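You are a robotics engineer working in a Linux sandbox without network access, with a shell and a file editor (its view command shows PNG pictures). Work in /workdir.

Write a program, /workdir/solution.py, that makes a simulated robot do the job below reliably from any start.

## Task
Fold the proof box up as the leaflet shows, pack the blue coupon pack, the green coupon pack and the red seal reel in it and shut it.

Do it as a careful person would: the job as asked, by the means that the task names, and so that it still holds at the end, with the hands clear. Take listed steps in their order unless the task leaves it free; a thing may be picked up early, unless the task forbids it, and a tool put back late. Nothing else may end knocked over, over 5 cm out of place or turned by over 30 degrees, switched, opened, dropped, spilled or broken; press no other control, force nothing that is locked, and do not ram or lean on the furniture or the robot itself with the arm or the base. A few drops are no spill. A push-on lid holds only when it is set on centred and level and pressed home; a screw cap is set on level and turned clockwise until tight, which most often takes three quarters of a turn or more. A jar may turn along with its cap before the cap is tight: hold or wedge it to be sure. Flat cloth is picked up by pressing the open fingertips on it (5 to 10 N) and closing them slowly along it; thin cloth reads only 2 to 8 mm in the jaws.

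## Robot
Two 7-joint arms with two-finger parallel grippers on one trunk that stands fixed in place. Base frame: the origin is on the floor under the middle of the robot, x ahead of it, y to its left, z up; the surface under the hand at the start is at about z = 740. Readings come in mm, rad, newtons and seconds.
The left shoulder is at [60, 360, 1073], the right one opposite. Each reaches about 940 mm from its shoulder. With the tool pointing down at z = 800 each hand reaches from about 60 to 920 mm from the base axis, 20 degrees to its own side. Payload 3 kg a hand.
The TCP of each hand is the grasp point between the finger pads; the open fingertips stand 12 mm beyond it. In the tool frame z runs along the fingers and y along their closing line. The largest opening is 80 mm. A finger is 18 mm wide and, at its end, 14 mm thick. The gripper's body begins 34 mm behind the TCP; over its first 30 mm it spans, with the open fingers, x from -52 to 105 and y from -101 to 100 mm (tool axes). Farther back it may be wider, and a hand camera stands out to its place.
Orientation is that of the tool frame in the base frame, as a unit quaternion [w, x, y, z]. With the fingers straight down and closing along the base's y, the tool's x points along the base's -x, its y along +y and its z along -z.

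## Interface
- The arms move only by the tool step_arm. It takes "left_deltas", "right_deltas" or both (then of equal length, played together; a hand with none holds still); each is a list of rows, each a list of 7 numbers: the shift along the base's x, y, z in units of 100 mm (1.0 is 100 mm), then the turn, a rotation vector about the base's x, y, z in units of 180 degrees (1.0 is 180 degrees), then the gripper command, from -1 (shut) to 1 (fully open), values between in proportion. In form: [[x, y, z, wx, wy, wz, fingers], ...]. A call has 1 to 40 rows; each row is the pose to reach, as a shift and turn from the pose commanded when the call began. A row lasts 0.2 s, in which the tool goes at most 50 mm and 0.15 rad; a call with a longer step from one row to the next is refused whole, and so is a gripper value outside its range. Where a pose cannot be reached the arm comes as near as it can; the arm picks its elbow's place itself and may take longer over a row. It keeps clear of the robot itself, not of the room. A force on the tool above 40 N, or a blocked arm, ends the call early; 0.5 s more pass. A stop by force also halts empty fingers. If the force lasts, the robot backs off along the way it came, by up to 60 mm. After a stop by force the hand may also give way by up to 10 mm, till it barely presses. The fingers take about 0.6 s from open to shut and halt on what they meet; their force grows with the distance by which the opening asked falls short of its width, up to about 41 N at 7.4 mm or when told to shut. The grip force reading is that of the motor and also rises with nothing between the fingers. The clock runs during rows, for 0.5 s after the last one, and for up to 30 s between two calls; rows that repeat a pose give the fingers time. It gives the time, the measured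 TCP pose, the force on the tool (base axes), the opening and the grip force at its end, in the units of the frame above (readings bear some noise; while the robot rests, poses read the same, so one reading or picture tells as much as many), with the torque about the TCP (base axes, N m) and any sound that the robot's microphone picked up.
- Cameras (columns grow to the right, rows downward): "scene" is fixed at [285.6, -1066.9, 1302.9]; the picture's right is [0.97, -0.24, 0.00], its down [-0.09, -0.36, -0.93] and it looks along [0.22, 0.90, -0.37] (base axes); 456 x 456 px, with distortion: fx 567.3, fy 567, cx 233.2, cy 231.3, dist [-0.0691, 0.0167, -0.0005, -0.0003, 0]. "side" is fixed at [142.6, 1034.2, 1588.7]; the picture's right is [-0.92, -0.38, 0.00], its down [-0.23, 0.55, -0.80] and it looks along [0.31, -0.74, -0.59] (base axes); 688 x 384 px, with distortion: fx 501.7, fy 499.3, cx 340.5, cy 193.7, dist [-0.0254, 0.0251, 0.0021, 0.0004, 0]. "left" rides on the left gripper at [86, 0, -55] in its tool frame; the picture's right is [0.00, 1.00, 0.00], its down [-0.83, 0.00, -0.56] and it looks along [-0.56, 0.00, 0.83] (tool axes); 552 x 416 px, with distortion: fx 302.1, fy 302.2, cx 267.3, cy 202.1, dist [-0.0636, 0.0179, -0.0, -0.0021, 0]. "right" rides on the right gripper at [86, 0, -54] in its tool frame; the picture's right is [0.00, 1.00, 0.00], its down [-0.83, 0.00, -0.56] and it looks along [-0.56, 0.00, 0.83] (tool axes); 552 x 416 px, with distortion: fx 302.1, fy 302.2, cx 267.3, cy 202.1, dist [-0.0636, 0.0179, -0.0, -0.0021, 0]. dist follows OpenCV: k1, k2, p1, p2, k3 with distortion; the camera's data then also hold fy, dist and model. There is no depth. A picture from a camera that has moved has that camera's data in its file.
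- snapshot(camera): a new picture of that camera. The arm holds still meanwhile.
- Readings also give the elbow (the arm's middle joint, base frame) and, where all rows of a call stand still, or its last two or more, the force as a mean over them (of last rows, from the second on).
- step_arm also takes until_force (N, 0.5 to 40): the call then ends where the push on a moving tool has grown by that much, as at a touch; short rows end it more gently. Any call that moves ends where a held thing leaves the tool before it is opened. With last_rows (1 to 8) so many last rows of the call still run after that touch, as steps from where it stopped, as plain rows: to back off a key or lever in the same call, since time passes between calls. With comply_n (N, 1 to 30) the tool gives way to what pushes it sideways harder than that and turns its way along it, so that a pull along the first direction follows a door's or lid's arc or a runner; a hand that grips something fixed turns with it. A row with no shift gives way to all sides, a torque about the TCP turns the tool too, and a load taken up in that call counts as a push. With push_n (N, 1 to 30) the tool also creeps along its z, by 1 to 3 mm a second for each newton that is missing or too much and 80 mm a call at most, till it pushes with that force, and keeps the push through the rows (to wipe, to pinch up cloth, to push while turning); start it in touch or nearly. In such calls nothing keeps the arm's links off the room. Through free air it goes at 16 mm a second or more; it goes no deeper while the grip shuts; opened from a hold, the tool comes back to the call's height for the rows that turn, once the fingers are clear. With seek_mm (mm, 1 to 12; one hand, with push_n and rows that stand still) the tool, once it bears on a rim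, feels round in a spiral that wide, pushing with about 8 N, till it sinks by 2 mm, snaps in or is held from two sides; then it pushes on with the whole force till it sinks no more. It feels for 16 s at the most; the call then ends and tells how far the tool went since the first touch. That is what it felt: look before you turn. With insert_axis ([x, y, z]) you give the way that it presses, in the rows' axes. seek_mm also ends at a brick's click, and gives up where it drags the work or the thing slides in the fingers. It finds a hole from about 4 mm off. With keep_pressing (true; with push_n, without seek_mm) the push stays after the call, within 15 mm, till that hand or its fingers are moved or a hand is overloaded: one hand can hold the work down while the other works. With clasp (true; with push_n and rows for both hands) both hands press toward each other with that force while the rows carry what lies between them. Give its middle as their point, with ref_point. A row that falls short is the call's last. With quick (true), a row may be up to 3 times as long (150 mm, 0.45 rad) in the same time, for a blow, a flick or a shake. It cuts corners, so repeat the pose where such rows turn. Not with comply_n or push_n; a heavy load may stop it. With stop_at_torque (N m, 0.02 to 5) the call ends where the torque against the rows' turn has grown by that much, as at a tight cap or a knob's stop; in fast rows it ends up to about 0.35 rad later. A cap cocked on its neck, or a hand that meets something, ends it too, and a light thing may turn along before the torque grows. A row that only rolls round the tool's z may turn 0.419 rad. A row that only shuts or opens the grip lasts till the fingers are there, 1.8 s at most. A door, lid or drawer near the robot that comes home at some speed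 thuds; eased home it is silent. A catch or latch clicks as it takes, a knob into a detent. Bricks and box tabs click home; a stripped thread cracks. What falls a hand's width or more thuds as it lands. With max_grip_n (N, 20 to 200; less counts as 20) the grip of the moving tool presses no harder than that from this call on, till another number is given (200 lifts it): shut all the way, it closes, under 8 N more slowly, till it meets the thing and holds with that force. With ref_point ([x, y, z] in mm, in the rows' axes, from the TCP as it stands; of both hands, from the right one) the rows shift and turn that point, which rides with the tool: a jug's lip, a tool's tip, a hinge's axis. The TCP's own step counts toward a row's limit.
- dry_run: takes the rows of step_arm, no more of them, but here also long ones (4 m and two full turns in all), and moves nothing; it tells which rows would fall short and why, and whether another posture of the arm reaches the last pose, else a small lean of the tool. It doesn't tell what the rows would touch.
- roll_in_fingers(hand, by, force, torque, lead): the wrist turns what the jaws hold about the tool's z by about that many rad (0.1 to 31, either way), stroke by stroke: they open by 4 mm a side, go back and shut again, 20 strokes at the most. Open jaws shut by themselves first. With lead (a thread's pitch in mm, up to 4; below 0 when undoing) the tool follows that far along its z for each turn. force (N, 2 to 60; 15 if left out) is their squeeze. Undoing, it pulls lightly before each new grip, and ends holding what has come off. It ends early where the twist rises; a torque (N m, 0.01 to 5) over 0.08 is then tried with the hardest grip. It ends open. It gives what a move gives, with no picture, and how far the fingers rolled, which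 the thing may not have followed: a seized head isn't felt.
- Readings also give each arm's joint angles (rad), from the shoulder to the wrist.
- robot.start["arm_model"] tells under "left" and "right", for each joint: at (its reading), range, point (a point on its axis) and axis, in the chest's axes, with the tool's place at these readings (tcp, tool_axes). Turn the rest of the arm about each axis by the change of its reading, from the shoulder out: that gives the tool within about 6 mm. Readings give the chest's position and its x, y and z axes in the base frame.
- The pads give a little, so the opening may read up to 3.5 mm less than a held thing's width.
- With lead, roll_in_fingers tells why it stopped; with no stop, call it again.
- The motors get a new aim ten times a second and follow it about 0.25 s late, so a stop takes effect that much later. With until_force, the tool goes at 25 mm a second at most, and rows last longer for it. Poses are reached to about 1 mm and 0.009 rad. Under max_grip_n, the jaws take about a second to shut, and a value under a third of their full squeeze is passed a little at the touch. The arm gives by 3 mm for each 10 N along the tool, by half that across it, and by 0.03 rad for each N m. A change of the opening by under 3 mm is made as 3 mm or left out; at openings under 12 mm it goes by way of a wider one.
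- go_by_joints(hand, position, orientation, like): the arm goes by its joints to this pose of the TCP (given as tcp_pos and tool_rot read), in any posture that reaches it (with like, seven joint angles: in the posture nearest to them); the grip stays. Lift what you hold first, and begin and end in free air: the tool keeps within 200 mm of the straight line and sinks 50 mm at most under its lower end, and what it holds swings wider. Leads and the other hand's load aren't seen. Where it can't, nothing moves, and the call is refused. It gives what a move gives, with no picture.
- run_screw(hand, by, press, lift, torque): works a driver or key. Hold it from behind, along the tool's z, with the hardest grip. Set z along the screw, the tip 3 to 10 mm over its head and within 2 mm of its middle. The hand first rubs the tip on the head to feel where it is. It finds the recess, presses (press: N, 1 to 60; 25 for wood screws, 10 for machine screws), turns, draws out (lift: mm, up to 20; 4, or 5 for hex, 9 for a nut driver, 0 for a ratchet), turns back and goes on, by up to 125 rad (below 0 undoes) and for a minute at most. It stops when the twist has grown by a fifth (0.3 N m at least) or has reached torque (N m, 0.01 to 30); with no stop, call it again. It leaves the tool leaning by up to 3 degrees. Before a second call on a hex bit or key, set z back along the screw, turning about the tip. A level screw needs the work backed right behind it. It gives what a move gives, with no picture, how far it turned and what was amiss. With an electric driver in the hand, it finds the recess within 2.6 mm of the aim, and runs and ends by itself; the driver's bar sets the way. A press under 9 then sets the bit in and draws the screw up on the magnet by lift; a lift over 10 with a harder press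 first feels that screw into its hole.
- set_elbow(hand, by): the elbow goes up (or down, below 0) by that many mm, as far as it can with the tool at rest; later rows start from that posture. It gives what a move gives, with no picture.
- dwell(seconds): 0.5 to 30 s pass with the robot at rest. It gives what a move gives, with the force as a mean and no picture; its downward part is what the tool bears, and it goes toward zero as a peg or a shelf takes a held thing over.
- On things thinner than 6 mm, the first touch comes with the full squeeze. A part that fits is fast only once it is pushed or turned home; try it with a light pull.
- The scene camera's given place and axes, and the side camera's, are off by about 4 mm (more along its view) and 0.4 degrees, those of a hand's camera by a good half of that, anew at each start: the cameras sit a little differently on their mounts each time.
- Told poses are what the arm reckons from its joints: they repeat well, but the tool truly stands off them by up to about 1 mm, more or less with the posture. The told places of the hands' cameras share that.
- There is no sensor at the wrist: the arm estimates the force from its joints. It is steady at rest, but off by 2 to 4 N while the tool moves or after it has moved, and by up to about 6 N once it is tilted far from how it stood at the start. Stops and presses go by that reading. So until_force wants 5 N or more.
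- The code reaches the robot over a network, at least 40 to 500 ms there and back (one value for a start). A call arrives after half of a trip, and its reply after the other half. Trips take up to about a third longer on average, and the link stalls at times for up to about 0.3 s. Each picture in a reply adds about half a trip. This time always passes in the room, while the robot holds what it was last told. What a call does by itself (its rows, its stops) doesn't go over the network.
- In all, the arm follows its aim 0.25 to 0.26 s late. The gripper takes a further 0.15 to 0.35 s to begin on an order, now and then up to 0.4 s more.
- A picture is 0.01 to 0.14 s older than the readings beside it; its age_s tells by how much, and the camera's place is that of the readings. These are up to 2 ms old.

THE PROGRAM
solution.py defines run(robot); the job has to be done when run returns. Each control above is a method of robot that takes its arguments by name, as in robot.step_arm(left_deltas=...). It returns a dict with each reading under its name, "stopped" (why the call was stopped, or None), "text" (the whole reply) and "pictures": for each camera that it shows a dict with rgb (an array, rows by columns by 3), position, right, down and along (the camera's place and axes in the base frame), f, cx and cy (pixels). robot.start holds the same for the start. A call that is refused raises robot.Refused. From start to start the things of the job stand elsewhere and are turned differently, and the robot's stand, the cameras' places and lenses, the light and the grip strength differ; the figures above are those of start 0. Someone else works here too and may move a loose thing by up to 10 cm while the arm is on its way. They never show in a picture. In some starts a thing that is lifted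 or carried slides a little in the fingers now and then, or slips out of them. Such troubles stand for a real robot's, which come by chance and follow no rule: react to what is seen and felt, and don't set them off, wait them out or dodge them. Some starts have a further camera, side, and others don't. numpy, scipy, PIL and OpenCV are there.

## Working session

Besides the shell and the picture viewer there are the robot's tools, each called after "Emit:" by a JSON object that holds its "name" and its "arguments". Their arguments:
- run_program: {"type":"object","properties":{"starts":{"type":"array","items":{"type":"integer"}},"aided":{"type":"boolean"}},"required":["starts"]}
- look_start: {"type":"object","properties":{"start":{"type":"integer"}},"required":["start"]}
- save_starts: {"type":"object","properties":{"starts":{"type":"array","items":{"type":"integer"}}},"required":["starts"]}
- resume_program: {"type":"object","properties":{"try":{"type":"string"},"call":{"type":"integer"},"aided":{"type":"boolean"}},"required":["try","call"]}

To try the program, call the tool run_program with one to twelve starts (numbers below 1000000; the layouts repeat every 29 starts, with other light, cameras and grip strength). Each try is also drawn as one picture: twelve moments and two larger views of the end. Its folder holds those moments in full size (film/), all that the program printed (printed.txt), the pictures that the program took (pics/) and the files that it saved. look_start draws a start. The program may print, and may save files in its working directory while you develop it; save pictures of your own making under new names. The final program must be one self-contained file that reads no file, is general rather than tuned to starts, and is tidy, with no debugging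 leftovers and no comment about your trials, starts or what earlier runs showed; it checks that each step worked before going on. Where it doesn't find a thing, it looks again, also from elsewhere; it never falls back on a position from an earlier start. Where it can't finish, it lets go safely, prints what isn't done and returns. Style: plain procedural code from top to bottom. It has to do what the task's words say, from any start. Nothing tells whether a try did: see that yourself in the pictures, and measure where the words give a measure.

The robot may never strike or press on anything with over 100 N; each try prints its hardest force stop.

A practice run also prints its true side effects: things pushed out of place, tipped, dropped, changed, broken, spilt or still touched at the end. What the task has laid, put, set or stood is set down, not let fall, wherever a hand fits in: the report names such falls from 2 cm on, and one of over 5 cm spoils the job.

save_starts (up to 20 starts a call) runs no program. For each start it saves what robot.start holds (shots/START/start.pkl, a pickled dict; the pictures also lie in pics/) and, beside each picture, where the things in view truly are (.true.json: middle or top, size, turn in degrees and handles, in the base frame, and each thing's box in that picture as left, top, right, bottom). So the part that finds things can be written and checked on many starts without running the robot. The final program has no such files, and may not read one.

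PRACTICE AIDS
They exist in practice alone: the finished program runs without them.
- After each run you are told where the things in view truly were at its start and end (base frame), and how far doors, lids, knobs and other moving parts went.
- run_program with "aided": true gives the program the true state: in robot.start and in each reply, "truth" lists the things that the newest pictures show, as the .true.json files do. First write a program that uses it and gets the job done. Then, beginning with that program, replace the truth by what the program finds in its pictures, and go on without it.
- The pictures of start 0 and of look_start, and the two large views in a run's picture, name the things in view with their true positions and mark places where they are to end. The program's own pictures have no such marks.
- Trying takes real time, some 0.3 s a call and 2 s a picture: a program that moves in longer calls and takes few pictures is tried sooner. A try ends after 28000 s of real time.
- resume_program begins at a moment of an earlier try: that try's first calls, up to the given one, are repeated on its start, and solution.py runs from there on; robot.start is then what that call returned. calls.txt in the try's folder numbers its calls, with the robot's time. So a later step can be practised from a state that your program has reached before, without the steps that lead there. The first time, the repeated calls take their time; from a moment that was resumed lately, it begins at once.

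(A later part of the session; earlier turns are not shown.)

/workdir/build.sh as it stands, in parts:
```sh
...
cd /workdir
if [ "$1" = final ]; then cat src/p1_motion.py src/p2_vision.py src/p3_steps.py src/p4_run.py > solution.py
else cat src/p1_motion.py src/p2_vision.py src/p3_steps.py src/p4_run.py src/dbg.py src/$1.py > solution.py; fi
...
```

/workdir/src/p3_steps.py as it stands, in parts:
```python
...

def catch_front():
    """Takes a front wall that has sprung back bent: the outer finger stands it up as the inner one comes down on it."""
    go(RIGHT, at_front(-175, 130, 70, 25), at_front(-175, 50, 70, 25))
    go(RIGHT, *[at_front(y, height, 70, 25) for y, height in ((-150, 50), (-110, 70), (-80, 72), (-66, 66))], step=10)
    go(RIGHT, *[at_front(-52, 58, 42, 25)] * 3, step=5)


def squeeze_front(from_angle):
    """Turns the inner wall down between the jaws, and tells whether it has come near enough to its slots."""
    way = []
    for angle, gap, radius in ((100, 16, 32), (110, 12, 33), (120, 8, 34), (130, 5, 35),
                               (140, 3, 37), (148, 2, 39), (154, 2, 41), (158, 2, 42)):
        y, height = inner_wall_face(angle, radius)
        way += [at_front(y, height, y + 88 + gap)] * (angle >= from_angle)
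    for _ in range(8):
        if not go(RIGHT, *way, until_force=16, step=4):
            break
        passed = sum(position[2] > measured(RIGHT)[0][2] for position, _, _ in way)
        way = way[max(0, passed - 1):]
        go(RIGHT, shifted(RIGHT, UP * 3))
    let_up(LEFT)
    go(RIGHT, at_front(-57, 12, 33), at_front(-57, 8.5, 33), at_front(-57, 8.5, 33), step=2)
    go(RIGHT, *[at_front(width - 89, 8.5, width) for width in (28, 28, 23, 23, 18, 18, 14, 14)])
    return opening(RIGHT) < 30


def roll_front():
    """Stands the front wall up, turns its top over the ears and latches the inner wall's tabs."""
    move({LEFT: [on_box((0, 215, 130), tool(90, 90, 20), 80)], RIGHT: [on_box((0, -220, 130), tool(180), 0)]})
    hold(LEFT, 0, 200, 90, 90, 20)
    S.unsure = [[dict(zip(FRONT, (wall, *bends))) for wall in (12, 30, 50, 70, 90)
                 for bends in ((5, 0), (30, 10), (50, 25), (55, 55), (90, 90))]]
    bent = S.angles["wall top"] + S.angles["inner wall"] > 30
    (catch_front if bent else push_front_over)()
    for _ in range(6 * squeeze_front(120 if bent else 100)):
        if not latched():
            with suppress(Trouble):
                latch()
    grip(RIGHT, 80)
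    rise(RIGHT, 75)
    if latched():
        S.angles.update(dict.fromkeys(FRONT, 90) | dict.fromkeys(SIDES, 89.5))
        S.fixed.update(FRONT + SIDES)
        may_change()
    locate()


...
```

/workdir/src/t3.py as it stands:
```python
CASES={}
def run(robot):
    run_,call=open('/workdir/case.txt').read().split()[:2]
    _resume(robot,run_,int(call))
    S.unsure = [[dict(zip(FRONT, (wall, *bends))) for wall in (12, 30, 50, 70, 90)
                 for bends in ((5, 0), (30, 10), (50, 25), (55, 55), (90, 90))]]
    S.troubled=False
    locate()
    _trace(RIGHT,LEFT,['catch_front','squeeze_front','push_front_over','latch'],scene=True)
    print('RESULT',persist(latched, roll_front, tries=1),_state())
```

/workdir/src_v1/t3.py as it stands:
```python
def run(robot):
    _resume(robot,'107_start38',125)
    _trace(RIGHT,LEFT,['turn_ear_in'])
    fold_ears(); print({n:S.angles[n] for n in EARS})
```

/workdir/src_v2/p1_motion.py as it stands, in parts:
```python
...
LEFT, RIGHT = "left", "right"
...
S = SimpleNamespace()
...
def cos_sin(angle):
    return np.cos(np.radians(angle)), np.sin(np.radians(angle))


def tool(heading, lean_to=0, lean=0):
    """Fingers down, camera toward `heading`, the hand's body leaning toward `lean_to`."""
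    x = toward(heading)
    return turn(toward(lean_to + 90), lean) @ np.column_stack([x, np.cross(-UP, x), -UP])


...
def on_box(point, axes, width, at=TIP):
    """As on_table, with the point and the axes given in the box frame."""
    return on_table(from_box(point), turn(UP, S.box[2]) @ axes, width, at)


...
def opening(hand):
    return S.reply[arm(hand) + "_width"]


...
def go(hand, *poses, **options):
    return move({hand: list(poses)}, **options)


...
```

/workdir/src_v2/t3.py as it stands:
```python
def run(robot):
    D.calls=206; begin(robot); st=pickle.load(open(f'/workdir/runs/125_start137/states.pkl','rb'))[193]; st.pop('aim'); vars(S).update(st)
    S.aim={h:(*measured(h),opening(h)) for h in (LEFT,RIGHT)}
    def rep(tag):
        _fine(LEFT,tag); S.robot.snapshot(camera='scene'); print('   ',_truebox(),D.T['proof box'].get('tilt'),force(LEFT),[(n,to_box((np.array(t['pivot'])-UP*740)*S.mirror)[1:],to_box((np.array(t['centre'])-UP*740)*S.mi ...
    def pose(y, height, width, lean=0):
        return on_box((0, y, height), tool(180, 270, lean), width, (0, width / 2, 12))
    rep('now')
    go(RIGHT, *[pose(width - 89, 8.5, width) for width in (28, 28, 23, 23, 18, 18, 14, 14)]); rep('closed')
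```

Emit:
{"name": "resume_program", "arguments": {"try": "runs/125_start130", "call": 201, "aided": true}}

```text
start 130: the program ran to its end; ended at 420 s after 52 calls; force stops 2, the hardest at 40 N; side effects: none; picture: runs/130_start130/film.png
truly, at the start (base frame, mm): proof box middle [497.0, -33.0, 741.0], turned -29.0 degrees; blue coupon pack middle [480.0, 397.0, 750.0], turned 120.0 degrees; proof box inside top [498.0, -31.0, 743.0], turned -29.0 degrees; green coupon pack middle [646.0, 411.0, 750.0], turned -151.0 degrees; red seal reel middle [464.0, -294.0, 751.0], turned -19.0 degrees; proof box right side middle [598.0, -89.0, 741.0], turned to 0.0 degrees (shut 90.0, open 0.0); proof box right front ear middle [543.0, -187.0, 741.0], turned to -0.0 degrees (shut 90.0, open 0.0); proof box right back ear middle [652.0, 7.0, 741.0], turned to 0.0 degrees (shut 90.0, open 0.0); proof box front wall middle [443.0, -130.0, 741.0], turned to -0.0 degrees (shut 90.0, open 0.0); proof box wall top middle [430.0, -153.0, 741.0], turned to -0.0 degrees (shut 90.0, open 0.0); proof box inner wall middle [417.0, -177.0, 741.0], turned to 0.0 degrees (shut 90.0, open 0.0); proof box back wall middle [551.0, 64.0, 741.0], turned to -0.0 degrees (shut 90.0, open 0.0); proof box right lid wing middle [697.0, 107.0, 741.0], turned to 0.0 degrees (shut 90.0, open 0.0); proof box lid flap middle [652.0, 244.0, 741.0], turned to 0.0 degrees (shut 90.0, open 0.0); proof box left lid wing middle [512.0, 210.0, 741.0], turned to 0.0 degrees (shut 90.0, open 0.0); proof box left side middle [396.0, 24.0, 741.0], turned to 0.0 degrees (shut 90.0, open 0.0)
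truly, at the end (base frame, mm): proof box middle [511.0, -110.0, 742.0], turned -2.0 degrees; blue coupon pack middle [480.0, 397.0, 750.0], turned 120.0 degrees; proof box inside top [511.0, -108.0, 743.0], turned -2.0 degrees; green coupon pack middle [646.0, 411.0, 750.0], turned -151.0 degrees; red seal reel middle [464.0, -396.0, 751.0], turned -22.0 degrees; proof box wall top middle [508.0, -193.0, 790.0], turned to 88.9 degrees (shut 90.0, open 0.0); proof box inner wall middle [508.0, -189.0, 766.0], turned to 90.2 degrees (shut 90.0, open 0.0); proof box front wall middle [508.0, -196.0, 766.0], turned to 89.4 degrees (shut 90.0, open 0.0); proof box right front ear middle [570.0, -195.0, 766.0], turned to 89.6 degrees (shut 90.0, open 0.0); proof box left front ear middle [445.0, -191.0, 766.0], turned to 89.6 degrees (shut 90.0, open 0.0); proof box right side middle [602.0, -113.0, 766.0], turned to 89.2 degrees (shut 90.0, open 0.0); proof box lid middle [518.0, 107.0, 741.0], turned to 0.0 degrees (shut 90.0, open 0.0); proof box left side middle [419.0, -106.0, 766.0], turned to 89.2 degrees (shut 90.0, open 0.0); proof box right back ear middle [578.0, -31.0, 766.0], turned to 94.2 degrees (shut 90.0, open 0.0); proof box right lid wing middle [624.0, 106.0, 742.0], turned to 0.2 degrees (shut 90.0, open 0.0); proof box lid flap middle [522.0, 208.0, 742.0], turned to 0.2 degrees (shut 90.0, open 0.0)
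truly, parts that move: proof box right side turns from 90 (shut) to 0 (open) degrees: 0 at the start, 0 to 146.5 on the way, 89.2 at the end; proof box right front ear turns from 90 (shut) to 0 (open) degrees: -0 at the start, -27.9 to 142.8 on the way, 89.6 at the end; proof box right back ear turns from 90 (shut) to 0 (open) degrees: 0 at the start, -27.9 to 161.7 on the way, 94.2 at the end; proof box front wall turns from 90 (shut) to 0 (open) degrees: -0 at the start, -0 to 91.7 on the way, 89.4 at the end; proof box wall top turns from 90 (shut) to 0 (open) degrees: -0 at the start, -0 to 97.4 on the way, 88.9 at the end; proof box inner wall turns from 90 (shut) to 0 (open) degrees: 0 at the start, 0 to 107.7 on the way, 90.2 at the end; proof box back wall turns from 90 (shut) to 0 (open) degrees: -0 at the start, -0.5 to 0.5 on the way, -0 at the end; proof box right lid wing turns from 90 (shut) to 0 (open) degrees: 0 at the start, 0 to 0.2 on the way, 0.2 at the end
RESULT True fw=89 iw=90 lfe=90 ls=89 rbe=94 rfe=90 rs=89 wt=89
```

```bash
cd /workdir && cut -c1-220 runs/130_start130/dbg.txt; echo "125_start137 249" > case.txt
```

```text
#204 locate: [ 508.8 -110.    -1.8] err [-0.8 -0.4 -0.2] | fw=48 wt=58 iw=19 ns=87 fs=88 | TRUE fw=49 iw=21 lfe=83 ls=86 rbe=95 rfe=85 rs=87 wt=55
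  fine 211 L1128  fw=49.0 iw=20.7 lbe=94.9 lfe=83.3 rbe=94.9 wt=55.1 | tip [   0.4 -206.5   35.7] w 70.3 0.0 [-0.8  1.4 -1. ] clicks 0
  fine 214 L1129  fw=70.8 iw=22.0 lfe=86.5 rbe=94.9 rfe=87.2 wt=64.9 | tip [ -0.6 -97.5  52.1] w 70.3 0.1 [ 0.2 -1.1 -0.7] clicks 0
  fine 217 L1130  fw=85.5 iw=23.8 lfe=91.1 ls=83.8 rfe=89.0 wt=63.1 | tip [  0.  -71.6  50.3] w 42.2 0.9 [-1.8 -2.   0.6] clicks 0
  fine 220 L1141  fw=89.1 iw=57.4 lfe=89.6 ls=90.0 rfe=89.6 rs=90.0 wt=97.4 | tip [ -0.1 -75.1  13.8] w 26.7 1.6 [0.7 3.8 2.6] clicks 0
  fine 224 L1147  fw=88.4 iw=53.0 lfe=89.5 ls=90.0 rfe=89.5 rs=90.0 wt=96.4 | tip [  0.2 -73.6   8.9] w 33.3 1.9 [-0.7  0.5  1.6] clicks 0
  fine 227 L1148  fw=89.0 iw=95.9 lfe=89.5 ls=88.3 rfe=89.5 wt=74.7 | tip [ -0.2 -81.8   9.5] w 15.8 13.3 [ 1.1  1.3 -0.4] clicks 0
  fine 230 L1175  fw=88.8 iw=92.3 lfe=89.5 ls=88.4 rfe=89.5 wt=76.8 | tip [  0.2 -83.1  10.1] w 17.8 10.5 [-0.1  0.4 -1.2] clicks 0
  fine 233 L1176  fw=89.9 iw=107.7 lfe=89.6 ls=88.4 rfe=89.6 wt=72.6 | tip [  0.3 -82.6   9.7] w 8.9 41.9 [-0.2  0.9 -0.8] clicks 0
  fine 236 L1177  fw=89.9 iw=107.6 lfe=89.6 ls=88.5 rfe=89.6 wt=72.6 | tip [  0.3 -82.6   9.6] w 9.2 21.7 [-0.4  1.  -0.9] clicks 0
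  #238 [403] roll_front/latch/traced stopped in row 10 (right hand): the force on the tool changed by as much as was asked; the commanded heard: click, click ('r', [507.0, -193.0, 760.0], [-0.1, 0.7, -0.8])
  fine 239 L1178 STOP fw=89.7 iw=100.0 lfe=89.6 ls=88.8 rfe=89.6 wt=80.4 | tip [  0.5 -82.7   7.9] w 9.2 22.1 [-0.1  0.7 -0.8] clicks 2
  fine 242 L1179  fw=89.5 iw=98.7 lfe=89.6 ls=88.8 rfe=89.6 wt=80.3 | tip [  0.5 -82.7   8. ] w 13.2 0.0 [ 0.3  1.  -1.4] clicks 2
  fine 245 L1180 STOP fw=89.4 iw=90.2 lfe=89.6 ls=89.2 rfe=89.6 wt=88.9 | tip [  0.5 -82.3   5.2] w 13.2 0.1 [0.6 1.4 0.3] clicks 2
  #251 go_by_joints right 
#253 roll_front: [ 510.  -110.1   -2.2] err [-0.8 -0.5 -0.2] |  | TRUE fw=89 iw=90 lfe=90 ls=89 rfe=90 rs=89 wt=89
RESULT True fw=89 iw=90 lfe=90 ls=89 rbe=94 rfe=90 rs=89 wt=89
```

Emit:
{"name": "resume_program", "arguments": {"try": "runs/125_start137", "call": 249, "aided": true}}

```text
start 137: the program ran to its end; ended at 518 s after 28 calls; force stops 1, the hardest at 40 N; side effects: none; picture: runs/131_start137/film.png
truly, at the start (base frame, mm): proof box middle [426.0, -175.0, 741.0], turned -9.0 degrees; blue coupon pack middle [400.0, 258.0, 750.0], turned -104.0 degrees; proof box inside top [427.0, -173.0, 743.0], turned -9.0 degrees; green coupon pack middle [611.0, 285.0, 750.0], turned 125.0 degrees; red seal reel middle [553.0, -418.0, 751.0], turned -169.0 degrees; proof box wall top middle [406.0, -311.0, 741.0], turned to -0.0 degrees (shut 90.0, open 0.0); proof box front wall middle [410.0, -284.0, 741.0], turned to -0.0 degrees (shut 90.0, open 0.0); proof box inner wall middle [402.0, -338.0, 741.0], turned to 0.0 degrees (shut 90.0, open 0.0); proof box lid flap middle [474.0, 139.0, 741.0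], turned to 0.0 degrees (shut 90.0, open 0.0); proof box right front ear middle [524.0, -303.0, 741.0], turned to -0.0 degrees (shut 90.0, open 0.0); proof box left front ear middle [295.0, -269.0, 741.0], turned to -0.0 degrees (shut 90.0, open 0.0); proof box lid middle [459.0, 39.0, 741.0], turned to 0.0 degrees (shut 90.0, open 0.0); proof box right side middle [541.0, -192.0, 741.0], turned to 0.0 degrees (shut 90.0, open 0.0); proof box right lid wing middle [564.0, 27.0, 741.0], turned to 0.0 degrees (shut 90.0, open 0.0); proof box left side middle [312.0, -157.0, 741.0], turned to 0.0 degrees (shut 90.0, open 0.0); proof box left lid wing middle [355.0, 58.0, 741.0], turned to 0.0 degrees (shut 90.0, open 0.0)
truly, at the end (base frame, mm): proof box middle [502.0, -116.0, 742.0], turned -2.0 degrees; blue coupon pack middle [400.0, 326.0, 750.0], turned -104.0 degrees; proof box inside top [503.0, -114.0, 743.0], turned -2.0 degrees; green coupon pack middle [606.0, 330.0, 750.0], turned 124.0 degrees; red seal reel middle [553.0, -418.0, 751.0], turned -169.0 degrees; proof box inner wall middle [500.0, -210.0, 795.0], turned to 49.9 degrees (shut 90.0, open 0.0); proof box wall top middle [499.0, -232.0, 782.0], turned to 55.1 degrees (shut 90.0, open 0.0); proof box right front ear middle [564.0, -204.0, 767.0], turned to 84.0 degrees (shut 90.0, open 0.0); proof box front wall middle [499.0, -218.0, 760.0], turned to 49.9 degrees (shut 90.0, open 0.0); proof box left front ear middle [435.0, -200.0, 768.0], turned to 83.4 degrees (shut 90.0, open 0.0); proof box right side middle [596.0, -118.0, 766.0], turned to 86.1 degrees (shut 90.0, open 0.0); proof box lid middle [509.0, 101.0, 741.0], turned to 0.0 degrees (shut 90.0, open 0.0); proof box left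 side middle [409.0, -113.0, 766.0], turned to 85.4 degrees (shut 90.0, open 0.0); proof box right back ear middle [571.0, -37.0, 767.0], turned to 94.4 degrees (shut 90.0, open 0.0); proof box right lid wing middle [615.0, 100.0, 742.0], turned to 0.2 degrees (shut 90.0, open 0.0); proof box lid flap middle [512.0, 201.0, 742.0], turned to 1.2 degrees (shut 90.0, open 0.0)
truly, parts that move: proof box wall top turns from 90 (shut) to 0 (open) degrees: -0 at the start, -0 to 79.5 on the way, 55.1 at the end; proof box front wall turns from 90 (shut) to 0 (open) degrees: -0 at the start, -0 to 88.7 on the way, 49.9 at the end; proof box inner wall turns from 90 (shut) to 0 (open) degrees: 0 at the start, 0 to 89.1 on the way, 49.9 at the end; proof box lid flap turns from 90 (shut) to 0 (open) degrees: 0 at the start, 0 to 1.2 on the way, 1.2 at the end; proof box right front ear turns from 90 (shut) to 0 (open) degrees: -0 at the start, -0 to 89.5 on the way, 84 at the end; proof box left front ear turns from 90 (shut) to 0 (open) degrees: -0 at the start, -0 to 91.1 on the way, 83.4 at the end; proof box lid turns from 90 (shut) to 0 (open) degrees: 0 at the start, -3.1 to 0.1 on the way, 0 at the end; proof box right side turns from 90 (shut) to 0 (open) degrees: 0 at the start, 0 to 89.7 on the way, 86.1 at the end
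RESULT False fw=50 iw=50 lfe=83 ls=85 lf=1 rbe=94 rfe=84 rs=86 wt=55
```

```bash
cd /workdir && cut -c1-220 runs/131_start137/dbg.txt; echo "125_start137 306" > case.txt
```

```text
#252 locate: [ 500.3 -118.5   -1.7] err [-0.6  1.3  0.1] | fw=51 wt=57 iw=45 ns=86 fs=88 | TRUE fw=50 iw=49 lfe=83 ls=85 rbe=94 rfe=85 rs=87 wt=55
  fine 259 L1128  fw=49.8 iw=49.0 lbe=95.1 lfe=83.3 rbe=94.4 rfe=84.9 rs=87.3 wt=55.1 | tip [  -1.2 -206.4   35.5] w 70.0 0.1 [-2.   0.7  0.1] clicks 0
  fine 262 L1129  fw=49.8 iw=48.9 lbe=95.1 lfe=83.3 ls=85.3 rbe=94.4 rfe=84.9 wt=55.1 | tip [ -1.3 -96.9  51.3] w 70.0 0.2 [-2.9  1.9 -0.5] clicks 0
  fine 265 L1130  fw=87.1 iw=48.9 lfe=91.1 ls=83.7 rbe=94.4 rfe=89.3 rs=86.2 wt=54.2 | tip [ -0.3 -72.   57.6] w 41.2 0.0 [-9.3 -3.1 20.5] clicks 0
  #267 [501] roll_front/squeeze_front/traced stopped in row 6 (right hand): the force on the tool passed its limit at 40 N (the readings are from ('r', [500.0, -191.0, 800.0], [-0.1, 1.7, 2.0])
roll front: stopped in row 6 (right hand): the force on the tool passed its limit at 40 N (the readings are from after the stop); the commanded pose is now the measured one
  TROUBLE 267 [('roll_front', 1160), ('squeeze_front', 1141), ('go', 176), ('traced', 1598), ('move', 171)]
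  #275 go_by_joints right 
#277 persist: [ 501.6 -114.4   -1.8] err [-0.9  1.2  0. ] | fw=50 wt=56 iw=46 ns=87 fs=87 | TRUE 
RESULT False fw=50 iw=50 lfe=83 ls=85 lf=1 rbe=94 rfe=84 rs=86 wt=55
```

Emit:
{"name": "resume_program", "arguments": {"try": "runs/125_start137", "call": 306, "aided": true}}

```text
start 137: the program ran to its end; ended at 784 s after 170 calls; force stops 0; side effects: none; picture: runs/132_start137/film.png
truly, at the start (base frame, mm): proof box middle [426.0, -175.0, 741.0], turned -9.0 degrees; blue coupon pack middle [400.0, 258.0, 750.0], turned -104.0 degrees; proof box inside top [427.0, -173.0, 743.0], turned -9.0 degrees; green coupon pack middle [611.0, 285.0, 750.0], turned 125.0 degrees; red seal reel middle [553.0, -418.0, 751.0], turned -169.0 degrees; proof box wall top middle [406.0, -311.0, 741.0], turned to -0.0 degrees (shut 90.0, open 0.0); proof box front wall middle [410.0, -284.0, 741.0], turned to -0.0 degrees (shut 90.0, open 0.0); proof box inner wall middle [402.0, -338.0, 741.0], turned to 0.0 degrees (shut 90.0, open 0.0); proof box lid flap middle [474.0, 139.0, 741.0], turned to 0.0 degrees (shut 90.0, open 0.0); proof box right front ear middle [524.0, -303.0, 741.0], turned to -0.0 degrees (shut 90.0, open 0.0); proof box left front ear middle [295.0, -269.0, 741.0], turned to -0.0 degrees (shut 90.0, open 0.0); proof box lid middle [459.0, 39.0, 741.0], turned to 0.0 degrees (shut 90.0, open 0.0); proof box right side middle [541.0, -192.0, 741.0], turned to 0.0 degrees (shut 90.0, open 0.0); proof box right lid wing middle [564.0, 27.0, 741.0], turned to 0.0 degrees (shut 90.0, open 0.0); proof box left side middle [312.0, -157.0, 741.0], turned to 0.0 degrees (shut 90.0, open 0.0); proof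 box left lid wing middle [355.0, 58.0, 741.0], turned to 0.0 degrees (shut 90.0, open 0.0)
truly, at the end (base frame, mm): proof box middle [503.0, -147.0, 742.0], turned 0.0 degrees; blue coupon pack middle [400.0, 326.0, 750.0], turned -104.0 degrees; proof box inside top [503.0, -145.0, 743.0], turned 0.0 degrees; green coupon pack middle [606.0, 330.0, 750.0], turned 124.0 degrees; red seal reel middle [553.0, -418.0, 751.0], turned -169.0 degrees; proof box right front ear middle [572.0, -231.0, 771.0], turned to 87.3 degrees (shut 90.0, open 0.0); proof box right side middle [600.0, -147.0, 765.0], turned to 77.0 degrees (shut 90.0, open 0.0); proof box left front ear middle [435.0, -232.0, 771.0], turned to 87.3 degrees (shut 90.0, open 0.0); proof box right back ear middle [573.0, -65.0, 771.0], turned to 93.9 degrees (shut 90.0, open 0.0); proof box left side middle [406.0, -148.0, 765.0], turned to 76.9 degrees (shut 90.0, open 0.0); proof box lid middle [502.0, 69.0, 741.0], turned to 0.3 degrees (shut 90.0, open 0.0); proof box left back ear middle [432.0, -66.0, 771.0], turned to 94.6 degrees (shut 90.0, open 0.0); proof box inner wall middle [503.0, -255.0, 753.0], turned to 81.5 degrees (shut 90.0, open 0.0); proof box lid flap middle [501.0, 170.0, 742.0], turned to 0.1 degrees (shut 90.0, open 0.0); proof box front wall middle [503.0, -257.0, 746.0], turned to 12.0 degrees (shut 90.0, open 0.0); proof box wall top middle [503.0, -279.0, 755.0], turned to 97.4 degrees (shut 90.0, open 0.0)
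truly, parts that move: proof box wall top turns from 90 (shut) to 0 (open) degrees: -0 at the start, -0 to 101.9 on the way, 97.4 at the end; proof box front wall turns from 90 (shut) to 0 (open) degrees: -0 at the start, -0.1 to 49.9 on the way, 12 at the end; proof box inner wall turns from 90 (shut) to 0 (open) degrees: 0 at the start, 0 to 85.4 on the way, 81.5 at the end; proof box lid flap turns from 90 (shut) to 0 (open) degrees: 0 at the start, 0 to 1.2 on the way, 0.1 at the end; proof box right front ear turns from 90 (shut) to 0 (open) degrees: -0 at the start, -0 to 114.9 on the way, 87.3 at the end; proof box left front ear turns from 90 (shut) to 0 (open) degrees: -0 at the start, -0 to 115.4 on the way, 87.3 at the end; proof box lid turns from 90 (shut) to 0 (open) degrees: 0 at the start, 0 to 0.4 on the way, 0.3 at the end; proof box right side turns from 90 (shut) to 0 (open) degrees: 0 at the start, 0 to 88.3 on the way, 77 at the end
RESULT False fw=12 iw=82 lbe=95 lfe=87 ls=77 rbe=94 rfe=87 rs=77 wt=97
```

```bash
cd /workdir && cut -c1-220 runs/132_start137/dbg.txt
```

```text
#309 locate: [ 501.4 -144.5   -0.5] err [-0.9  1.6 -0.1] | fw=16 wt=56 iw=36 ns=86 fs=88 | TRUE fw=13 iw=47 lfe=83 ls=85 rbe=94 rfe=82 rs=87 wt=51
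#319 slide_box: [ 500.8 -115.2   -0.2] err [-0.9  1.1  0.2] | fw=19 wt=58 iw=31 ns=86 fs=88 | TRUE lbe=95
  fine 326 L1128  fw=14.2 iw=46.9 lbe=94.9 lfe=82.7 rbe=94.2 wt=50.9 | tip [  -0.5 -206.7   35.3] w 69.8 0.1 [-1.8  1.4  0.1] clicks 0
  fine 329 L1129  fw=14.8 iw=49.1 lfe=82.7 rbe=94.2 rfe=81.9 wt=55.6 | tip [ -0.7 -97.3  51.8] w 69.8 0.0 [-3.1  1.9 -0.4] clicks 0
  fine 332 L1130  fw=42.2 iw=34.7 lfe=115.1 ls=87.2 rfe=114.5 wt=87.3 | tip [  1.3 -77.9  55.4] w 43.7 3.8 [ -4.9 -12.6  15.9] clicks 0
  fine 335 L1141 STOP fw=38.6 iw=51.8 lfe=97.4 ls=87.6 rfe=94.8 wt=72.6 | tip [  2.4 -77.4  48. ] w 43.3 1.0 [-1.3 -1.4  5.4] clicks 0
  fine 338 L1145  fw=41.2 iw=52.5 lfe=99.4 ls=86.8 rfe=95.5 wt=70.7 | tip [  1.9 -75.7  50.6] w 27.6 0.7 [-1.4  1.1  2.6] clicks 0
  fine 341 L1141 STOP fw=30.1 iw=56.1 lfe=88.3 ls=87.4 rfe=85.0 wt=69.5 | tip [  1.2 -74.7  48.2] w 46.0 0.9 [-2.   0.   3.5] clicks 0
  fine 344 L1145  fw=38.5 iw=56.1 lfe=95.4 ls=86.9 rfe=91.3 wt=67.7 | tip [  1.8 -75.8  50.7] w 27.4 1.0 [-2.1  1.2  1.4] clicks 0
  fine 347 L1141 STOP fw=27.6 iw=58.0 lfe=90.8 ls=89.6 rfe=87.8 wt=71.1 | tip [  1.4 -74.   46. ] w 43.4 0.7 [0.6 0.5 5.6] clicks 0
  fine 350 L1145  fw=33.3 iw=57.1 lfe=106.3 ls=88.9 rfe=105.5 wt=70.4 | tip [  0.4 -75.2  48.5] w 28.3 1.7 [ 0.3 -3.5  3.7] clicks 0
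  fine 353 L1141  fw=4.4 iw=80.8 lfe=91.2 ls=85.4 rfe=91.2 wt=96.8 | tip [ -1.3 -76.8  12.2] w 27.5 0.8 [-0.6 -1.   3.8] clicks 0
  fine 357 L1147  iw=84.5 lfe=83.3 ls=84.9 rfe=82.8 rs=86.9 wt=99.8 | tip [ -1.2 -73.9   7.4] w 33.4 0.3 [0.8 1.9 3.5] clicks 0
  fine 360 L1148  iw=84.6 lfe=83.2 ls=83.9 rfe=82.5 wt=98.2 | tip [ -0.6 -81.2   8.4] w 13.4 0.0 [0.  1.7 3.2] clicks 0
  fine 363 L1175  iw=84.6 lfe=83.2 ls=82.6 rfe=82.9 wt=97.4 | tip [ -1.  -83.3   8.7] w 16.4 0.1 [0.2 1.4 2.2] clicks 0
  fine 366 L1176  iw=84.5 lbe=94.8 lfe=83.1 rbe=94.1 rfe=82.7 wt=97.6 | tip [ -0.7 -83.8   8.6] w 0.0 16.8 [-0.2  0.6  3. ] clicks 0
  fine 369 L1177  iw=84.5 lbe=94.8 lfe=83.1 rbe=94.1 rfe=82.7 wt=97.6 | tip [ -0.7 -83.8   8.6] w 0.0 17.3 [-0.1  0.6  2.9] clicks 0
  fine 372 L1178 STOP iw=84.9 lbe=94.8 lfe=83.1 rbe=94.1 rfe=82.5 wt=99.5 | tip [ -0.6 -83.9   7.3] w 0.0 17.0 [-1.3  1.4  2.7] clicks 0
  fine 375 L1179  iw=85.1 lfe=83.0 ls=82.6 rfe=82.4 wt=99.2 | tip [ -0.3 -82.9   7.2] w 13.0 0.0 [-0.9  2.7  3.1] clicks 0
  fine 378 L1180 STOP iw=85.4 lfe=83.0 ls=82.6 rfe=82.4 wt=99.0 | tip [ -0.2 -83.2   7.2] w 13.0 0.0 [-1.6  1.7  2.8] clicks 0
  fine 381 L1175  iw=83.9 lfe=83.0 ls=82.6 rfe=82.4 wt=98.2 | tip [ -0.6 -83.2   8.7] w 15.8 0.2 [-1.8  1.7  1.4] clicks 0
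  fine 384 L1176  iw=83.7 lbe=94.8 lfe=83.0 rbe=94.1 rfe=82.4 wt=98.2 | tip [ -0.4 -83.3   8.8] w 0.0 18.5 [-0.7  0.9  2. ] clicks 0
  fine 387 L1177  iw=83.7 lbe=94.8 lfe=83.0 rbe=94.1 rfe=82.4 wt=98.2 | tip [ -0.4 -83.2   8.8] w 0.0 18.6 [-0.7  0.9  2. ] clicks 0
  fine 390 L1178 STOP iw=84.2 lbe=94.8 lfe=83.0 rbe=94.1 rfe=82.4 wt=100.1 | tip [ -0.4 -82.9   7.4] w 0.0 18.3 [-0.5  2.7  3. ] clicks 0
  fine 393 L1179  iw=84.5 lfe=83.0 ls=82.3 rfe=82.3 wt=99.6 | tip [ -0.3 -82.8   7.6] w 13.0 0.1 [-0.3  2.7  3.7] clicks 0
  fine 396 L1180 STOP iw=83.7 lfe=83.0 ls=82.3 rfe=82.3 wt=100.6 | tip [ -0.2 -82.6   7.3] w 13.1 0.3 [0.2 1.8 4.2] clicks 0
  fine 399 L1175  iw=83.5 lfe=82.9 ls=82.3 rfe=82.3 wt=98.5 | tip [ -0.2 -83.7   8.8] w 15.8 0.1 [0.  2.9 2.6] clicks 0
  fine 402 L1176  iw=83.0 lbe=94.7 lfe=83.5 rbe=94.0 rfe=83.1 wt=98.6 | tip [ -0.2 -83.9   9.3] w 0.0 18.8 [-0.6  1.6  1.5] clicks 0
  fine 405 L1177  iw=83.0 lbe=94.7 lfe=83.5 rbe=94.0 rfe=83.1 wt=98.6 | tip [ -0.2 -83.9   9.3] w 0.0 18.9 [-0.7  1.9  1.5] clicks 0
  fine 408 L1178 STOP iw=83.4 lbe=94.7 lfe=83.2 rbe=94.0 rfe=82.5 wt=100.9 | tip [ -0.1 -83.7   7.6] w 0.0 18.4 [0.5 1.7 3.2] clicks 0
  fine 411 L1179  iw=82.8 lfe=83.1 ls=81.8 rfe=82.4 wt=99.5 | tip [  0.1 -83.5   8.7] w 13.0 0.1 [-0.4  2.6  3.4] clicks 0
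  fine 414 L1180 STOP iw=82.8 lfe=83.1 ls=81.8 rfe=82.4 wt=101.5 | tip [ -0.  -83.    7.3] w 13.0 0.0 [0.  1.7 5.5] clicks 0
  fine 417 L1175  iw=82.3 lfe=83.1 ls=81.8 rfe=82.5 wt=99.6 | tip [ -0.9 -83.8   9.2] w 15.8 0.0 [0.  2.1 2.1] clicks 0
  fine 420 L1176  iw=82.2 lbe=94.7 lfe=83.5 rbe=94.0 rfe=83.4 wt=99.0 | tip [ -1.  -84.    9.6] w 0.0 19.0 [-1.2  1.3  1.5] clicks 0
  fine 423 L1177  iw=82.2 lbe=94.7 lfe=83.6 rbe=94.0 rfe=83.4 wt=99.0 | tip [ -0.9 -83.9   9.7] w 0.0 19.1 [-1.2  1.3  1.5] clicks 0
  fine 426 L1178 STOP iw=83.0 lbe=94.7 lfe=83.2 rbe=94.0 rfe=82.5 wt=101.3 | tip [ -0.9 -83.6   7.6] w 0.0 19.2 [0.9 1.8 3.5] clicks 0
  fine 429 L1179  iw=82.5 lfe=83.1 ls=81.2 rfe=82.4 wt=99.9 | tip [ -0.4 -83.4   8.6] w 13.0 0.1 [0.5 1.1 4.5] clicks 0
  fine 432 L1180 STOP iw=82.4 lfe=83.1 ls=81.2 rfe=82.4 wt=101.9 | tip [ -0.6 -82.6   7.3] w 13.2 0.3 [ 0.  -0.4  2.3] clicks 0
  fine 435 L1175  iw=82.4 lfe=83.1 ls=81.2 rfe=82.4 wt=99.4 | tip [  0.3 -84.    9. ] w 16.0 0.1 [-1.   1.5  2.4] clicks 0
  fine 438 L1176  iw=82.2 lbe=94.7 lfe=83.0 rbe=94.0 rfe=82.4 wt=99.6 | tip [  0.5 -84.3   8.9] w 0.0 19.2 [-1.1 -0.2  3.2] clicks 0
  fine 441 L1177  iw=82.2 lbe=94.7 lfe=83.0 rbe=94.0 rfe=82.4 wt=99.6 | tip [  0.5 -84.3   8.9] w 0.0 18.9 [-0.9 -0.2  3.2] clicks 0
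  fine 444 L1178 STOP iw=83.1 lbe=94.7 lfe=83.0 rbe=94.0 rfe=82.4 wt=101.2 | tip [  0.5 -84.    7.4] w 0.0 19.1 [-1.1  2.9  5.3] clicks 0
  fine 447 L1179  iw=82.9 lfe=83.0 ls=81.2 rfe=82.3 wt=100.0 | tip [  0.7 -84.2   8.4] w 13.0 0.1 [-1.3  3.1  2.8] clicks 0
  fine 450 L1180 STOP iw=82.9 lfe=83.0 ls=81.2 rfe=82.3 wt=101.4 | tip [  0.6 -84.    7.8] w 13.0 0.0 [-2.5  1.   3.3] clicks 0
  fine 453 L1175  iw=82.2 lfe=82.9 ls=81.2 rfe=82.3 wt=100.5 | tip [ -0.3 -83.    8.5] w 16.0 0.4 [-0.4  1.3  2.2] clicks 0
  fine 456 L1176  iw=81.9 lbe=94.6 lfe=82.9 rbe=93.9 rfe=82.6 wt=99.8 | tip [ -0.6 -82.9   9. ] w 0.0 18.2 [-0.6  1.3  2.4] clicks 0
  fine 459 L1177  iw=81.9 lbe=94.6 lfe=82.9 rbe=93.9 rfe=82.6 wt=99.8 | tip [ -0.6 -82.9   9. ] w 0.0 18.3 [-0.8  1.5  2.5] clicks 0
  fine 462 L1178 STOP iw=82.8 lbe=94.6 lfe=82.9 rbe=93.9 rfe=82.5 wt=101.4 | tip [ -0.5 -82.3   7.4] w 0.0 19.2 [-1.7  1.3  4.3] clicks 0
  fine 465 L1179  iw=83.0 lfe=82.9 ls=81.1 rfe=82.4 wt=101.3 | tip [ -0.4 -82.    7.4] w 13.0 0.2 [-0.4  2.3  4.1] clicks 0
  fine 468 L1180 STOP iw=82.4 lfe=82.9 ls=81.1 rfe=82.4 wt=101.9 | tip [ -0.5 -82.2   7.3] w 13.2 0.4 [-1.2  1.2  5.1] clicks 0
  #474 go_by_joints right 
#476 roll_front: [ 501.9 -145.9    0.2] err [-0.7  1.1 -0. ] | fw=17 wt=50 iw=25 ns=78 fs=78 | TRUE fw=12 iw=82 lfe=87 ls=77 rfe=87 rs=77 wt=97
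RESULT False fw=12 iw=82 lbe=95 lfe=87 ls=77 rbe=94 rfe=87 rs=77 wt=97
```

```bash
cd /workdir && python3 - <<'EOF'
p='src/p3_steps.py'; s=open(p).read()
a=s.index('def catch_front():'); b=s.index('def squeeze_front(')
new='''def catch_front():
    """Scoops up a front wall that has sprung back bent with the outer finger, then brings the inner one down on it."""
    def outer(angle, radius, width, lean, lift=0):
        cos, sin = cos_sin(angle)
        point = (0, -86.5 - radius * cos - 1.5 * sin, radius * sin + lift)
        return on_box(point, tool(180, 270, lean), width, (0, -width / 2, 12))

    angles = np.linspace(np.clip(S.angles["front wall"] - 15, 8, 50), 90, 9)
    leans = np.interp(angles, (10, 50), (25, 40))
    go(RIGHT, outer(angles[0], 58, 80, leans[0], 100), outer(angles[0], 58, 80, leans[0], 20))
    go(RIGHT, *map(outer, angles, (58, 48, 43, 40, 38, 37, 37, 37, 37), [80] * 9, leans), step=8)
    go(RIGHT, outer(90, 37, 70, 48), outer(90, 37, 60, 50), outer(90, 37, 60, 50), outer(90, 37, 44, 28), step=5)


'''
s=s[:a]+new+s[b:]
s=s.replace('''S.angles["wall top"] + S.angles["inner wall"] > 30''','''S.angles["wall top"] + S.angles["inner wall"] > 50''')
s=s.replace('''    return opening(RIGHT) < 30
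''','''    return 8 < opening(RIGHT) < 30
''')
open(p,'w').write(s)
EOF
sed -i "s/_trace(RIGHT,LEFT,\[.*\],scene=True)/_trace(RIGHT,LEFT,['catch_front','squeeze_front','push_front_over'],scene=False)/" src/t3.py
echo "125_start137 249" > case.txt; ./build.sh t3
```

```text
(no output)
```

Emit:
{"name": "resume_program", "arguments": {"try": "runs/125_start137", "call": 249, "aided": true}}

```text
start 137: the program ran to its end; ended at 533 s after 34 calls; force stops 0; side effects: none; picture: runs/133_start137/film.png
truly, at the start (base frame, mm): proof box middle [426.0, -175.0, 741.0], turned -9.0 degrees; blue coupon pack middle [400.0, 258.0, 750.0], turned -104.0 degrees; proof box inside top [427.0, -173.0, 743.0], turned -9.0 degrees; green coupon pack middle [611.0, 285.0, 750.0], turned 125.0 degrees; red seal reel middle [553.0, -418.0, 751.0], turned -169.0 degrees; proof box wall top middle [406.0, -311.0, 741.0], turned to -0.0 degrees (shut 90.0, open 0.0); proof box front wall middle [410.0, -284.0, 741.0], turned to -0.0 degrees (shut 90.0, open 0.0); proof box inner wall middle [402.0, -338.0, 741.0], turned to 0.0 degrees (shut 90.0, open 0.0); proof box lid flap middle [474.0, 139.0, 741.0], turned to 0.0 degrees (shut 90.0, open 0.0); proof box right front ear middle [524.0, -303.0, 741.0], turned to -0.0 degrees (shut 90.0, open 0.0); proof box left front ear middle [295.0, -269.0, 741.0], turned to -0.0 degrees (shut 90.0, open 0.0); proof box lid middle [459.0, 39.0, 741.0], turned to 0.0 degrees (shut 90.0, open 0.0); proof box right side middle [541.0, -192.0, 741.0], turned to 0.0 degrees (shut 90.0, open 0.0); proof box right lid wing middle [564.0, 27.0, 741.0], turned to 0.0 degrees (shut 90.0, open 0.0); proof box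 left side middle [312.0, -157.0, 741.0], turned to 0.0 degrees (shut 90.0, open 0.0); proof box left lid wing middle [355.0, 58.0, 741.0], turned to 0.0 degrees (shut 90.0, open 0.0)
truly, at the end (base frame, mm): proof box middle [503.0, -118.0, 742.0], turned -2.0 degrees; blue coupon pack middle [400.0, 326.0, 750.0], turned -104.0 degrees; proof box inside top [503.0, -116.0, 743.0], turned -2.0 degrees; green coupon pack middle [606.0, 330.0, 750.0], turned 124.0 degrees; red seal reel middle [553.0, -418.0, 751.0], turned -169.0 degrees; proof box wall top middle [500.0, -201.0, 790.0], turned to 88.8 degrees (shut 90.0, open 0.0); proof box inner wall middle [501.0, -197.0, 766.0], turned to 90.3 degrees (shut 90.0, open 0.0); proof box front wall middle [500.0, -204.0, 766.0], turned to 89.4 degrees (shut 90.0, open 0.0); proof box right front ear middle [563.0, -203.0, 766.0], turned to 89.6 degrees (shut 90.0, open 0.0); proof box left front ear middle [438.0, -199.0, 766.0], turned to 89.6 degrees (shut 90.0, open 0.0); proof box right side middle [595.0, -121.0, 766.0], turned to 89.1 degrees (shut 90.0, open 0.0); proof box lid middle [510.0, 99.0, 741.0], turned to 0.0 degrees (shut 90.0, open 0.0); proof box left side middle [411.0, -115.0, 766.0], turned to 89.1 degrees (shut 90.0, open 0.0); proof box right back ear middle [571.0, -38.0, 766.0], turned to 94.1 degrees (shut 90.0, open 0.0); proof box right lid wing middle [616.0, 98.0, 742.0], turned to 0.2 degrees (shut 90.0, open 0.0); proof box lid flap middle [513.0, 199.0, 742.0], turned to 1.2 degrees (shut 90.0, open 0.0)
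truly, parts that move: proof box wall top turns from 90 (shut) to 0 (open) degrees: -0 at the start, -0 to 88.8 on the way, 88.8 at the end; proof box front wall turns from 90 (shut) to 0 (open) degrees: -0 at the start, -0 to 90.4 on the way, 89.4 at the end; proof box inner wall turns from 90 (shut) to 0 (open) degrees: 0 at the start, 0 to 109.3 on the way, 90.3 at the end; proof box lid flap turns from 90 (shut) to 0 (open) degrees: 0 at the start, 0 to 1.2 on the way, 1.2 at the end; proof box right front ear turns from 90 (shut) to 0 (open) degrees: -0 at the start, -0 to 92.3 on the way, 89.6 at the end; proof box left front ear turns from 90 (shut) to 0 (open) degrees: -0 at the start, -0 to 95.1 on the way, 89.6 at the end; proof box lid turns from 90 (shut) to 0 (open) degrees: 0 at the start, -0.1 to 0.2 on the way, 0 at the end; proof box right side turns from 90 (shut) to 0 (open) degrees: 0 at the start, 0 to 89.1 on the way, 89.1 at the end
RESULT True fw=89 iw=90 lfe=90 ls=89 lf=1 rbe=94 rfe=90 rs=89 wt=89
```

```bash
cd /workdir && cut -c1-200 runs/133_start137/dbg.txt; echo "125_start137 306" > case.txt
```

```text
#252 locate: [ 500.1 -118.8   -1.7] err [-0.8  1.   0. ] | fw=50 wt=57 iw=45 ns=86 fs=88 | TRUE fw=50 iw=49 lfe=83 ls=85 rbe=94 rfe=85 rs=87 wt=55
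  fine 259 L1135  fw=49.7 iw=49.0 lbe=95.1 lfe=83.3 rfe=84.9 wt=55.1 | tip [  -0.1 -101.2   76.4] w 80.0 0.1 [-2.6  1.2  0.2] clicks 0
  fine 261 L1136  fw=90.4 iw=48.9 lfe=95.1 ls=83.7 rfe=92.3 wt=52.3 | tip [  0.  -58.4  63.4] w 80.0 0.1 [-2.9 -1.5 -0.7] clicks 0
  fine 263 L1137  fw=89.7 iw=48.9 lfe=93.9 ls=83.9 rfe=91.8 wt=51.9 | tip [ -0.2 -69.3  47.6] w 44.2 1.3 [-1.4 -0.5  1.3] clicks 0
  fine 265 L1148  fw=89.2 iw=73.4 lfe=90.6 ls=88.6 rs=88.6 wt=82.4 | tip [ -0.8 -75.8  13.4] w 26.9 1.7 [0.4 0.5 2.5] clicks 0
  fine 268 L1154  fw=87.6 iw=70.1 lfe=89.4 ls=88.6 rfe=89.4 rs=88.6 wt=79.3 | tip [ -0.1 -73.1   8.8] w 33.4 1.6 [-0.1  2.6  3.1] clicks 0
  fine 270 L1155  fw=88.8 iw=91.0 lfe=89.5 ls=88.4 rs=88.6 wt=77.6 | tip [ -0.3 -81.4   9.1] w 18.2 13.6 [-0.8  1.3  1.8] clicks 0
  #274 [517] roll_front/latch/traced stopped in row 11 (right hand): the force on the tool changed by as much as was asked; the commanded heard: click, click ('r', [498.0, -201.0, 758.0], [-3.0, 1.6, 
  #281 go_by_joints right 
#283 roll_front: [ 502.4 -116.4   -1.8] err [-0.5  1.4 -0. ] |  | TRUE fw=89 iw=90 lfe=90 ls=89 rfe=90 rs=89 wt=89
RESULT True fw=89 iw=90 lfe=90 ls=89 lf=1 rbe=94 rfe=90 rs=89 wt=89
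```

Emit:
{"name": "resume_program", "arguments": {"try": "runs/125_start137", "call": 306, "aided": true}}

```text
start 137: the program ran to its end; ended at 720 s after 74 calls; force stops 0; side effects: none; picture: runs/134_start137/film.png
truly, at the start (base frame, mm): proof box middle [426.0, -175.0, 741.0], turned -9.0 degrees; blue coupon pack middle [400.0, 258.0, 750.0], turned -104.0 degrees; proof box inside top [427.0, -173.0, 743.0], turned -9.0 degrees; green coupon pack middle [611.0, 285.0, 750.0], turned 125.0 degrees; red seal reel middle [553.0, -418.0, 751.0], turned -169.0 degrees; proof box wall top middle [406.0, -311.0, 741.0], turned to -0.0 degrees (shut 90.0, open 0.0); proof box front wall middle [410.0, -284.0, 741.0], turned to -0.0 degrees (shut 90.0, open 0.0); proof box inner wall middle [402.0, -338.0, 741.0], turned to 0.0 degrees (shut 90.0, open 0.0); proof box lid flap middle [474.0, 139.0, 741.0], turned to 0.0 degrees (shut 90.0, open 0.0); proof box right front ear middle [524.0, -303.0, 741.0], turned to -0.0 degrees (shut 90.0, open 0.0); proof box left front ear middle [295.0, -269.0, 741.0], turned to -0.0 degrees (shut 90.0, open 0.0); proof box lid middle [459.0, 39.0, 741.0], turned to 0.0 degrees (shut 90.0, open 0.0); proof box right side middle [541.0, -192.0, 741.0], turned to 0.0 degrees (shut 90.0, open 0.0); proof box right lid wing middle [564.0, 27.0, 741.0], turned to 0.0 degrees (shut 90.0, open 0.0); proof box left side middle [312.0, -157.0, 741.0], turned to 0.0 degrees (shut 90.0, open 0.0); proof box left lid wing middle [355.0, 58.0, 741.0], turned to 0.0 degrees (shut 90.0, open 0.0)
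truly, at the end (base frame, mm): proof box middle [502.0, -98.0, 741.0], turned 0.0 degrees; blue coupon pack middle [400.0, 326.0, 750.0], turned -104.0 degrees; proof box inside top [502.0, -96.0, 743.0], turned 0.0 degrees; green coupon pack middle [606.0, 330.0, 750.0], turned 124.0 degrees; red seal reel middle [553.0, -418.0, 751.0], turned -169.0 degrees; proof box inner wall middle [503.0, -215.0, 786.0], turned to 49.8 degrees (shut 90.0, open 0.0); proof box right front ear middle [566.0, -184.0, 767.0], turned to 82.6 degrees (shut 90.0, open 0.0); proof box wall top middle [503.0, -229.0, 764.0], turned to 54.9 degrees (shut 90.0, open 0.0); proof box left front ear middle [438.0, -185.0, 768.0], turned to 83.3 degrees (shut 90.0, open 0.0); proof box front wall middle [503.0, -207.0, 751.0], turned to 23.9 degrees (shut 90.0, open 0.0); proof box right side middle [595.0, -97.0, 766.0], turned to 87.5 degrees (shut 90.0, open 0.0); proof box lid middle [501.0, 118.0, 741.0], turned to 0.0 degrees (shut 90.0, open 0.0); proof box left side middle [409.0, -98.0, 766.0], turned to 85.4 degrees (shut 90.0, open 0.0); proof box right back ear middle [567.0, -16.0, 767.0], turned to 94.0 degrees (shut 90.0, open 0.0); proof box back wall middle [501.0, 13.0, 741.0], turned to -0.0 degrees (shut 90.0, open 0.0); proof box right lid wing middle [606.0, 122.0, 742.0], turned to 0.4 degrees (shut 90.0, open 0.0)
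truly, parts that move: proof box wall top turns from 90 (shut) to 0 (open) degrees: -0 at the start, -0 to 69.6 on the way, 54.9 at the end; proof box front wall turns from 90 (shut) to 0 (open) degrees: -0 at the start, -0 to 60.9 on the way, 23.9 at the end; proof box inner wall turns from 90 (shut) to 0 (open) degrees: 0 at the start, 0 to 84.1 on the way, 49.8 at the end; proof box lid flap turns from 90 (shut) to 0 (open) degrees: 0 at the start, 0 to 1.1 on the way, 0.1 at the end; proof box right front ear turns from 90 (shut) to 0 (open) degrees: -0 at the start, -0 to 104.5 on the way, 82.6 at the end; proof box left front ear turns from 90 (shut) to 0 (open) degrees: -0 at the start, -0 to 106.6 on the way, 83.3 at the end; proof box lid turns from 90 (shut) to 0 (open) degrees: 0 at the start, 0 to 3.5 on the way, 0 at the end; proof box right side turns from 90 (shut) to 0 (open) degrees: 0 at the start, 0 to 87.5 on the way, 87.5 at the end
RESULT False fw=24 iw=50 lfe=83 ls=85 rbe=94 rfe=83 rs=88 wt=55
```

```bash
cd /workdir && cut -c1-200 runs/134_start137/dbg.txt | head -30; echo "125_start130 201" > case.txt
```

```text
#309 locate: [ 501.3 -144.6   -0.4] err [-1.1  1.5 -0.1] | fw=17 wt=58 iw=33 ns=86 fs=88 | TRUE fw=13 iw=47 lfe=83 ls=85 rbe=94 rfe=82 rs=87 wt=51
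#319 slide_box: [ 501.3 -115.    -0.1] err [-1.   1.1 -0. ] | fw=19 wt=58 iw=30 ns=86 fs=88 | TRUE lbe=95
  fine 326 L1135  fw=14.4 iw=46.9 lfe=82.7 rbe=94.2 rfe=81.9 wt=50.9 | tip [  -0.4 -107.3   46.2] w 79.8 0.1 [-2.   2.   0.3] clicks 0
  fine 328 L1136  bw=6.4 fw=41.5 iw=46.9 lfe=82.7 ls=85.0 l=3.5 rfe=82.7 wt=51.2 | tip [  0.7 -59.5  64.3] w 80.0 0.4 [-3.9 -4.2  0.4] clicks 0
  fine 330 L1137  bw=9.1 fw=23.0 iw=48.8 lfe=82.7 ls=85.0 l=3.3 rfe=82.6 wt=69.6 | tip [  1.2 -73.1  49.5] w 46.9 6.8 [ -1.  -12.3   2.3] clicks 0
  fine 332 L1148  fw=60.9 iw=51.8 lfe=106.6 ls=88.3 rfe=104.5 wt=65.2 | tip [  0.3 -81.3  12.8] w 31.7 11.6 [  1.2 -12.2   1.4] clicks 0
  fine 335 L1154  fw=44.1 iw=63.0 lbe=94.8 lfe=89.0 rbe=94.1 rfe=86.2 wt=58.0 | tip [  0.3 -72.6   8.7] w 33.5 0.3 [-1.1  0.6  0.1] clicks 0
  fine 337 L1155  fw=40.5 iw=82.3 lbe=94.8 lfe=85.4 rbe=94.1 rfe=85.4 wt=41.4 | tip [  0.1 -81.2   8.6] w 24.2 22.9 [-1.4  2.4  0.1] clicks 0
  #378 go_by_joints right 
#380 roll_front: [501.2 -96.7   0.3] err [-0.5  0.9 -0. ] | fw=31 wt=46 iw=50 ns=87 fs=88 | TRUE fw=24 iw=50 wt=55
RESULT False fw=24 iw=50 lfe=83 ls=85 rbe=94 rfe=83 rs=88 wt=55
```

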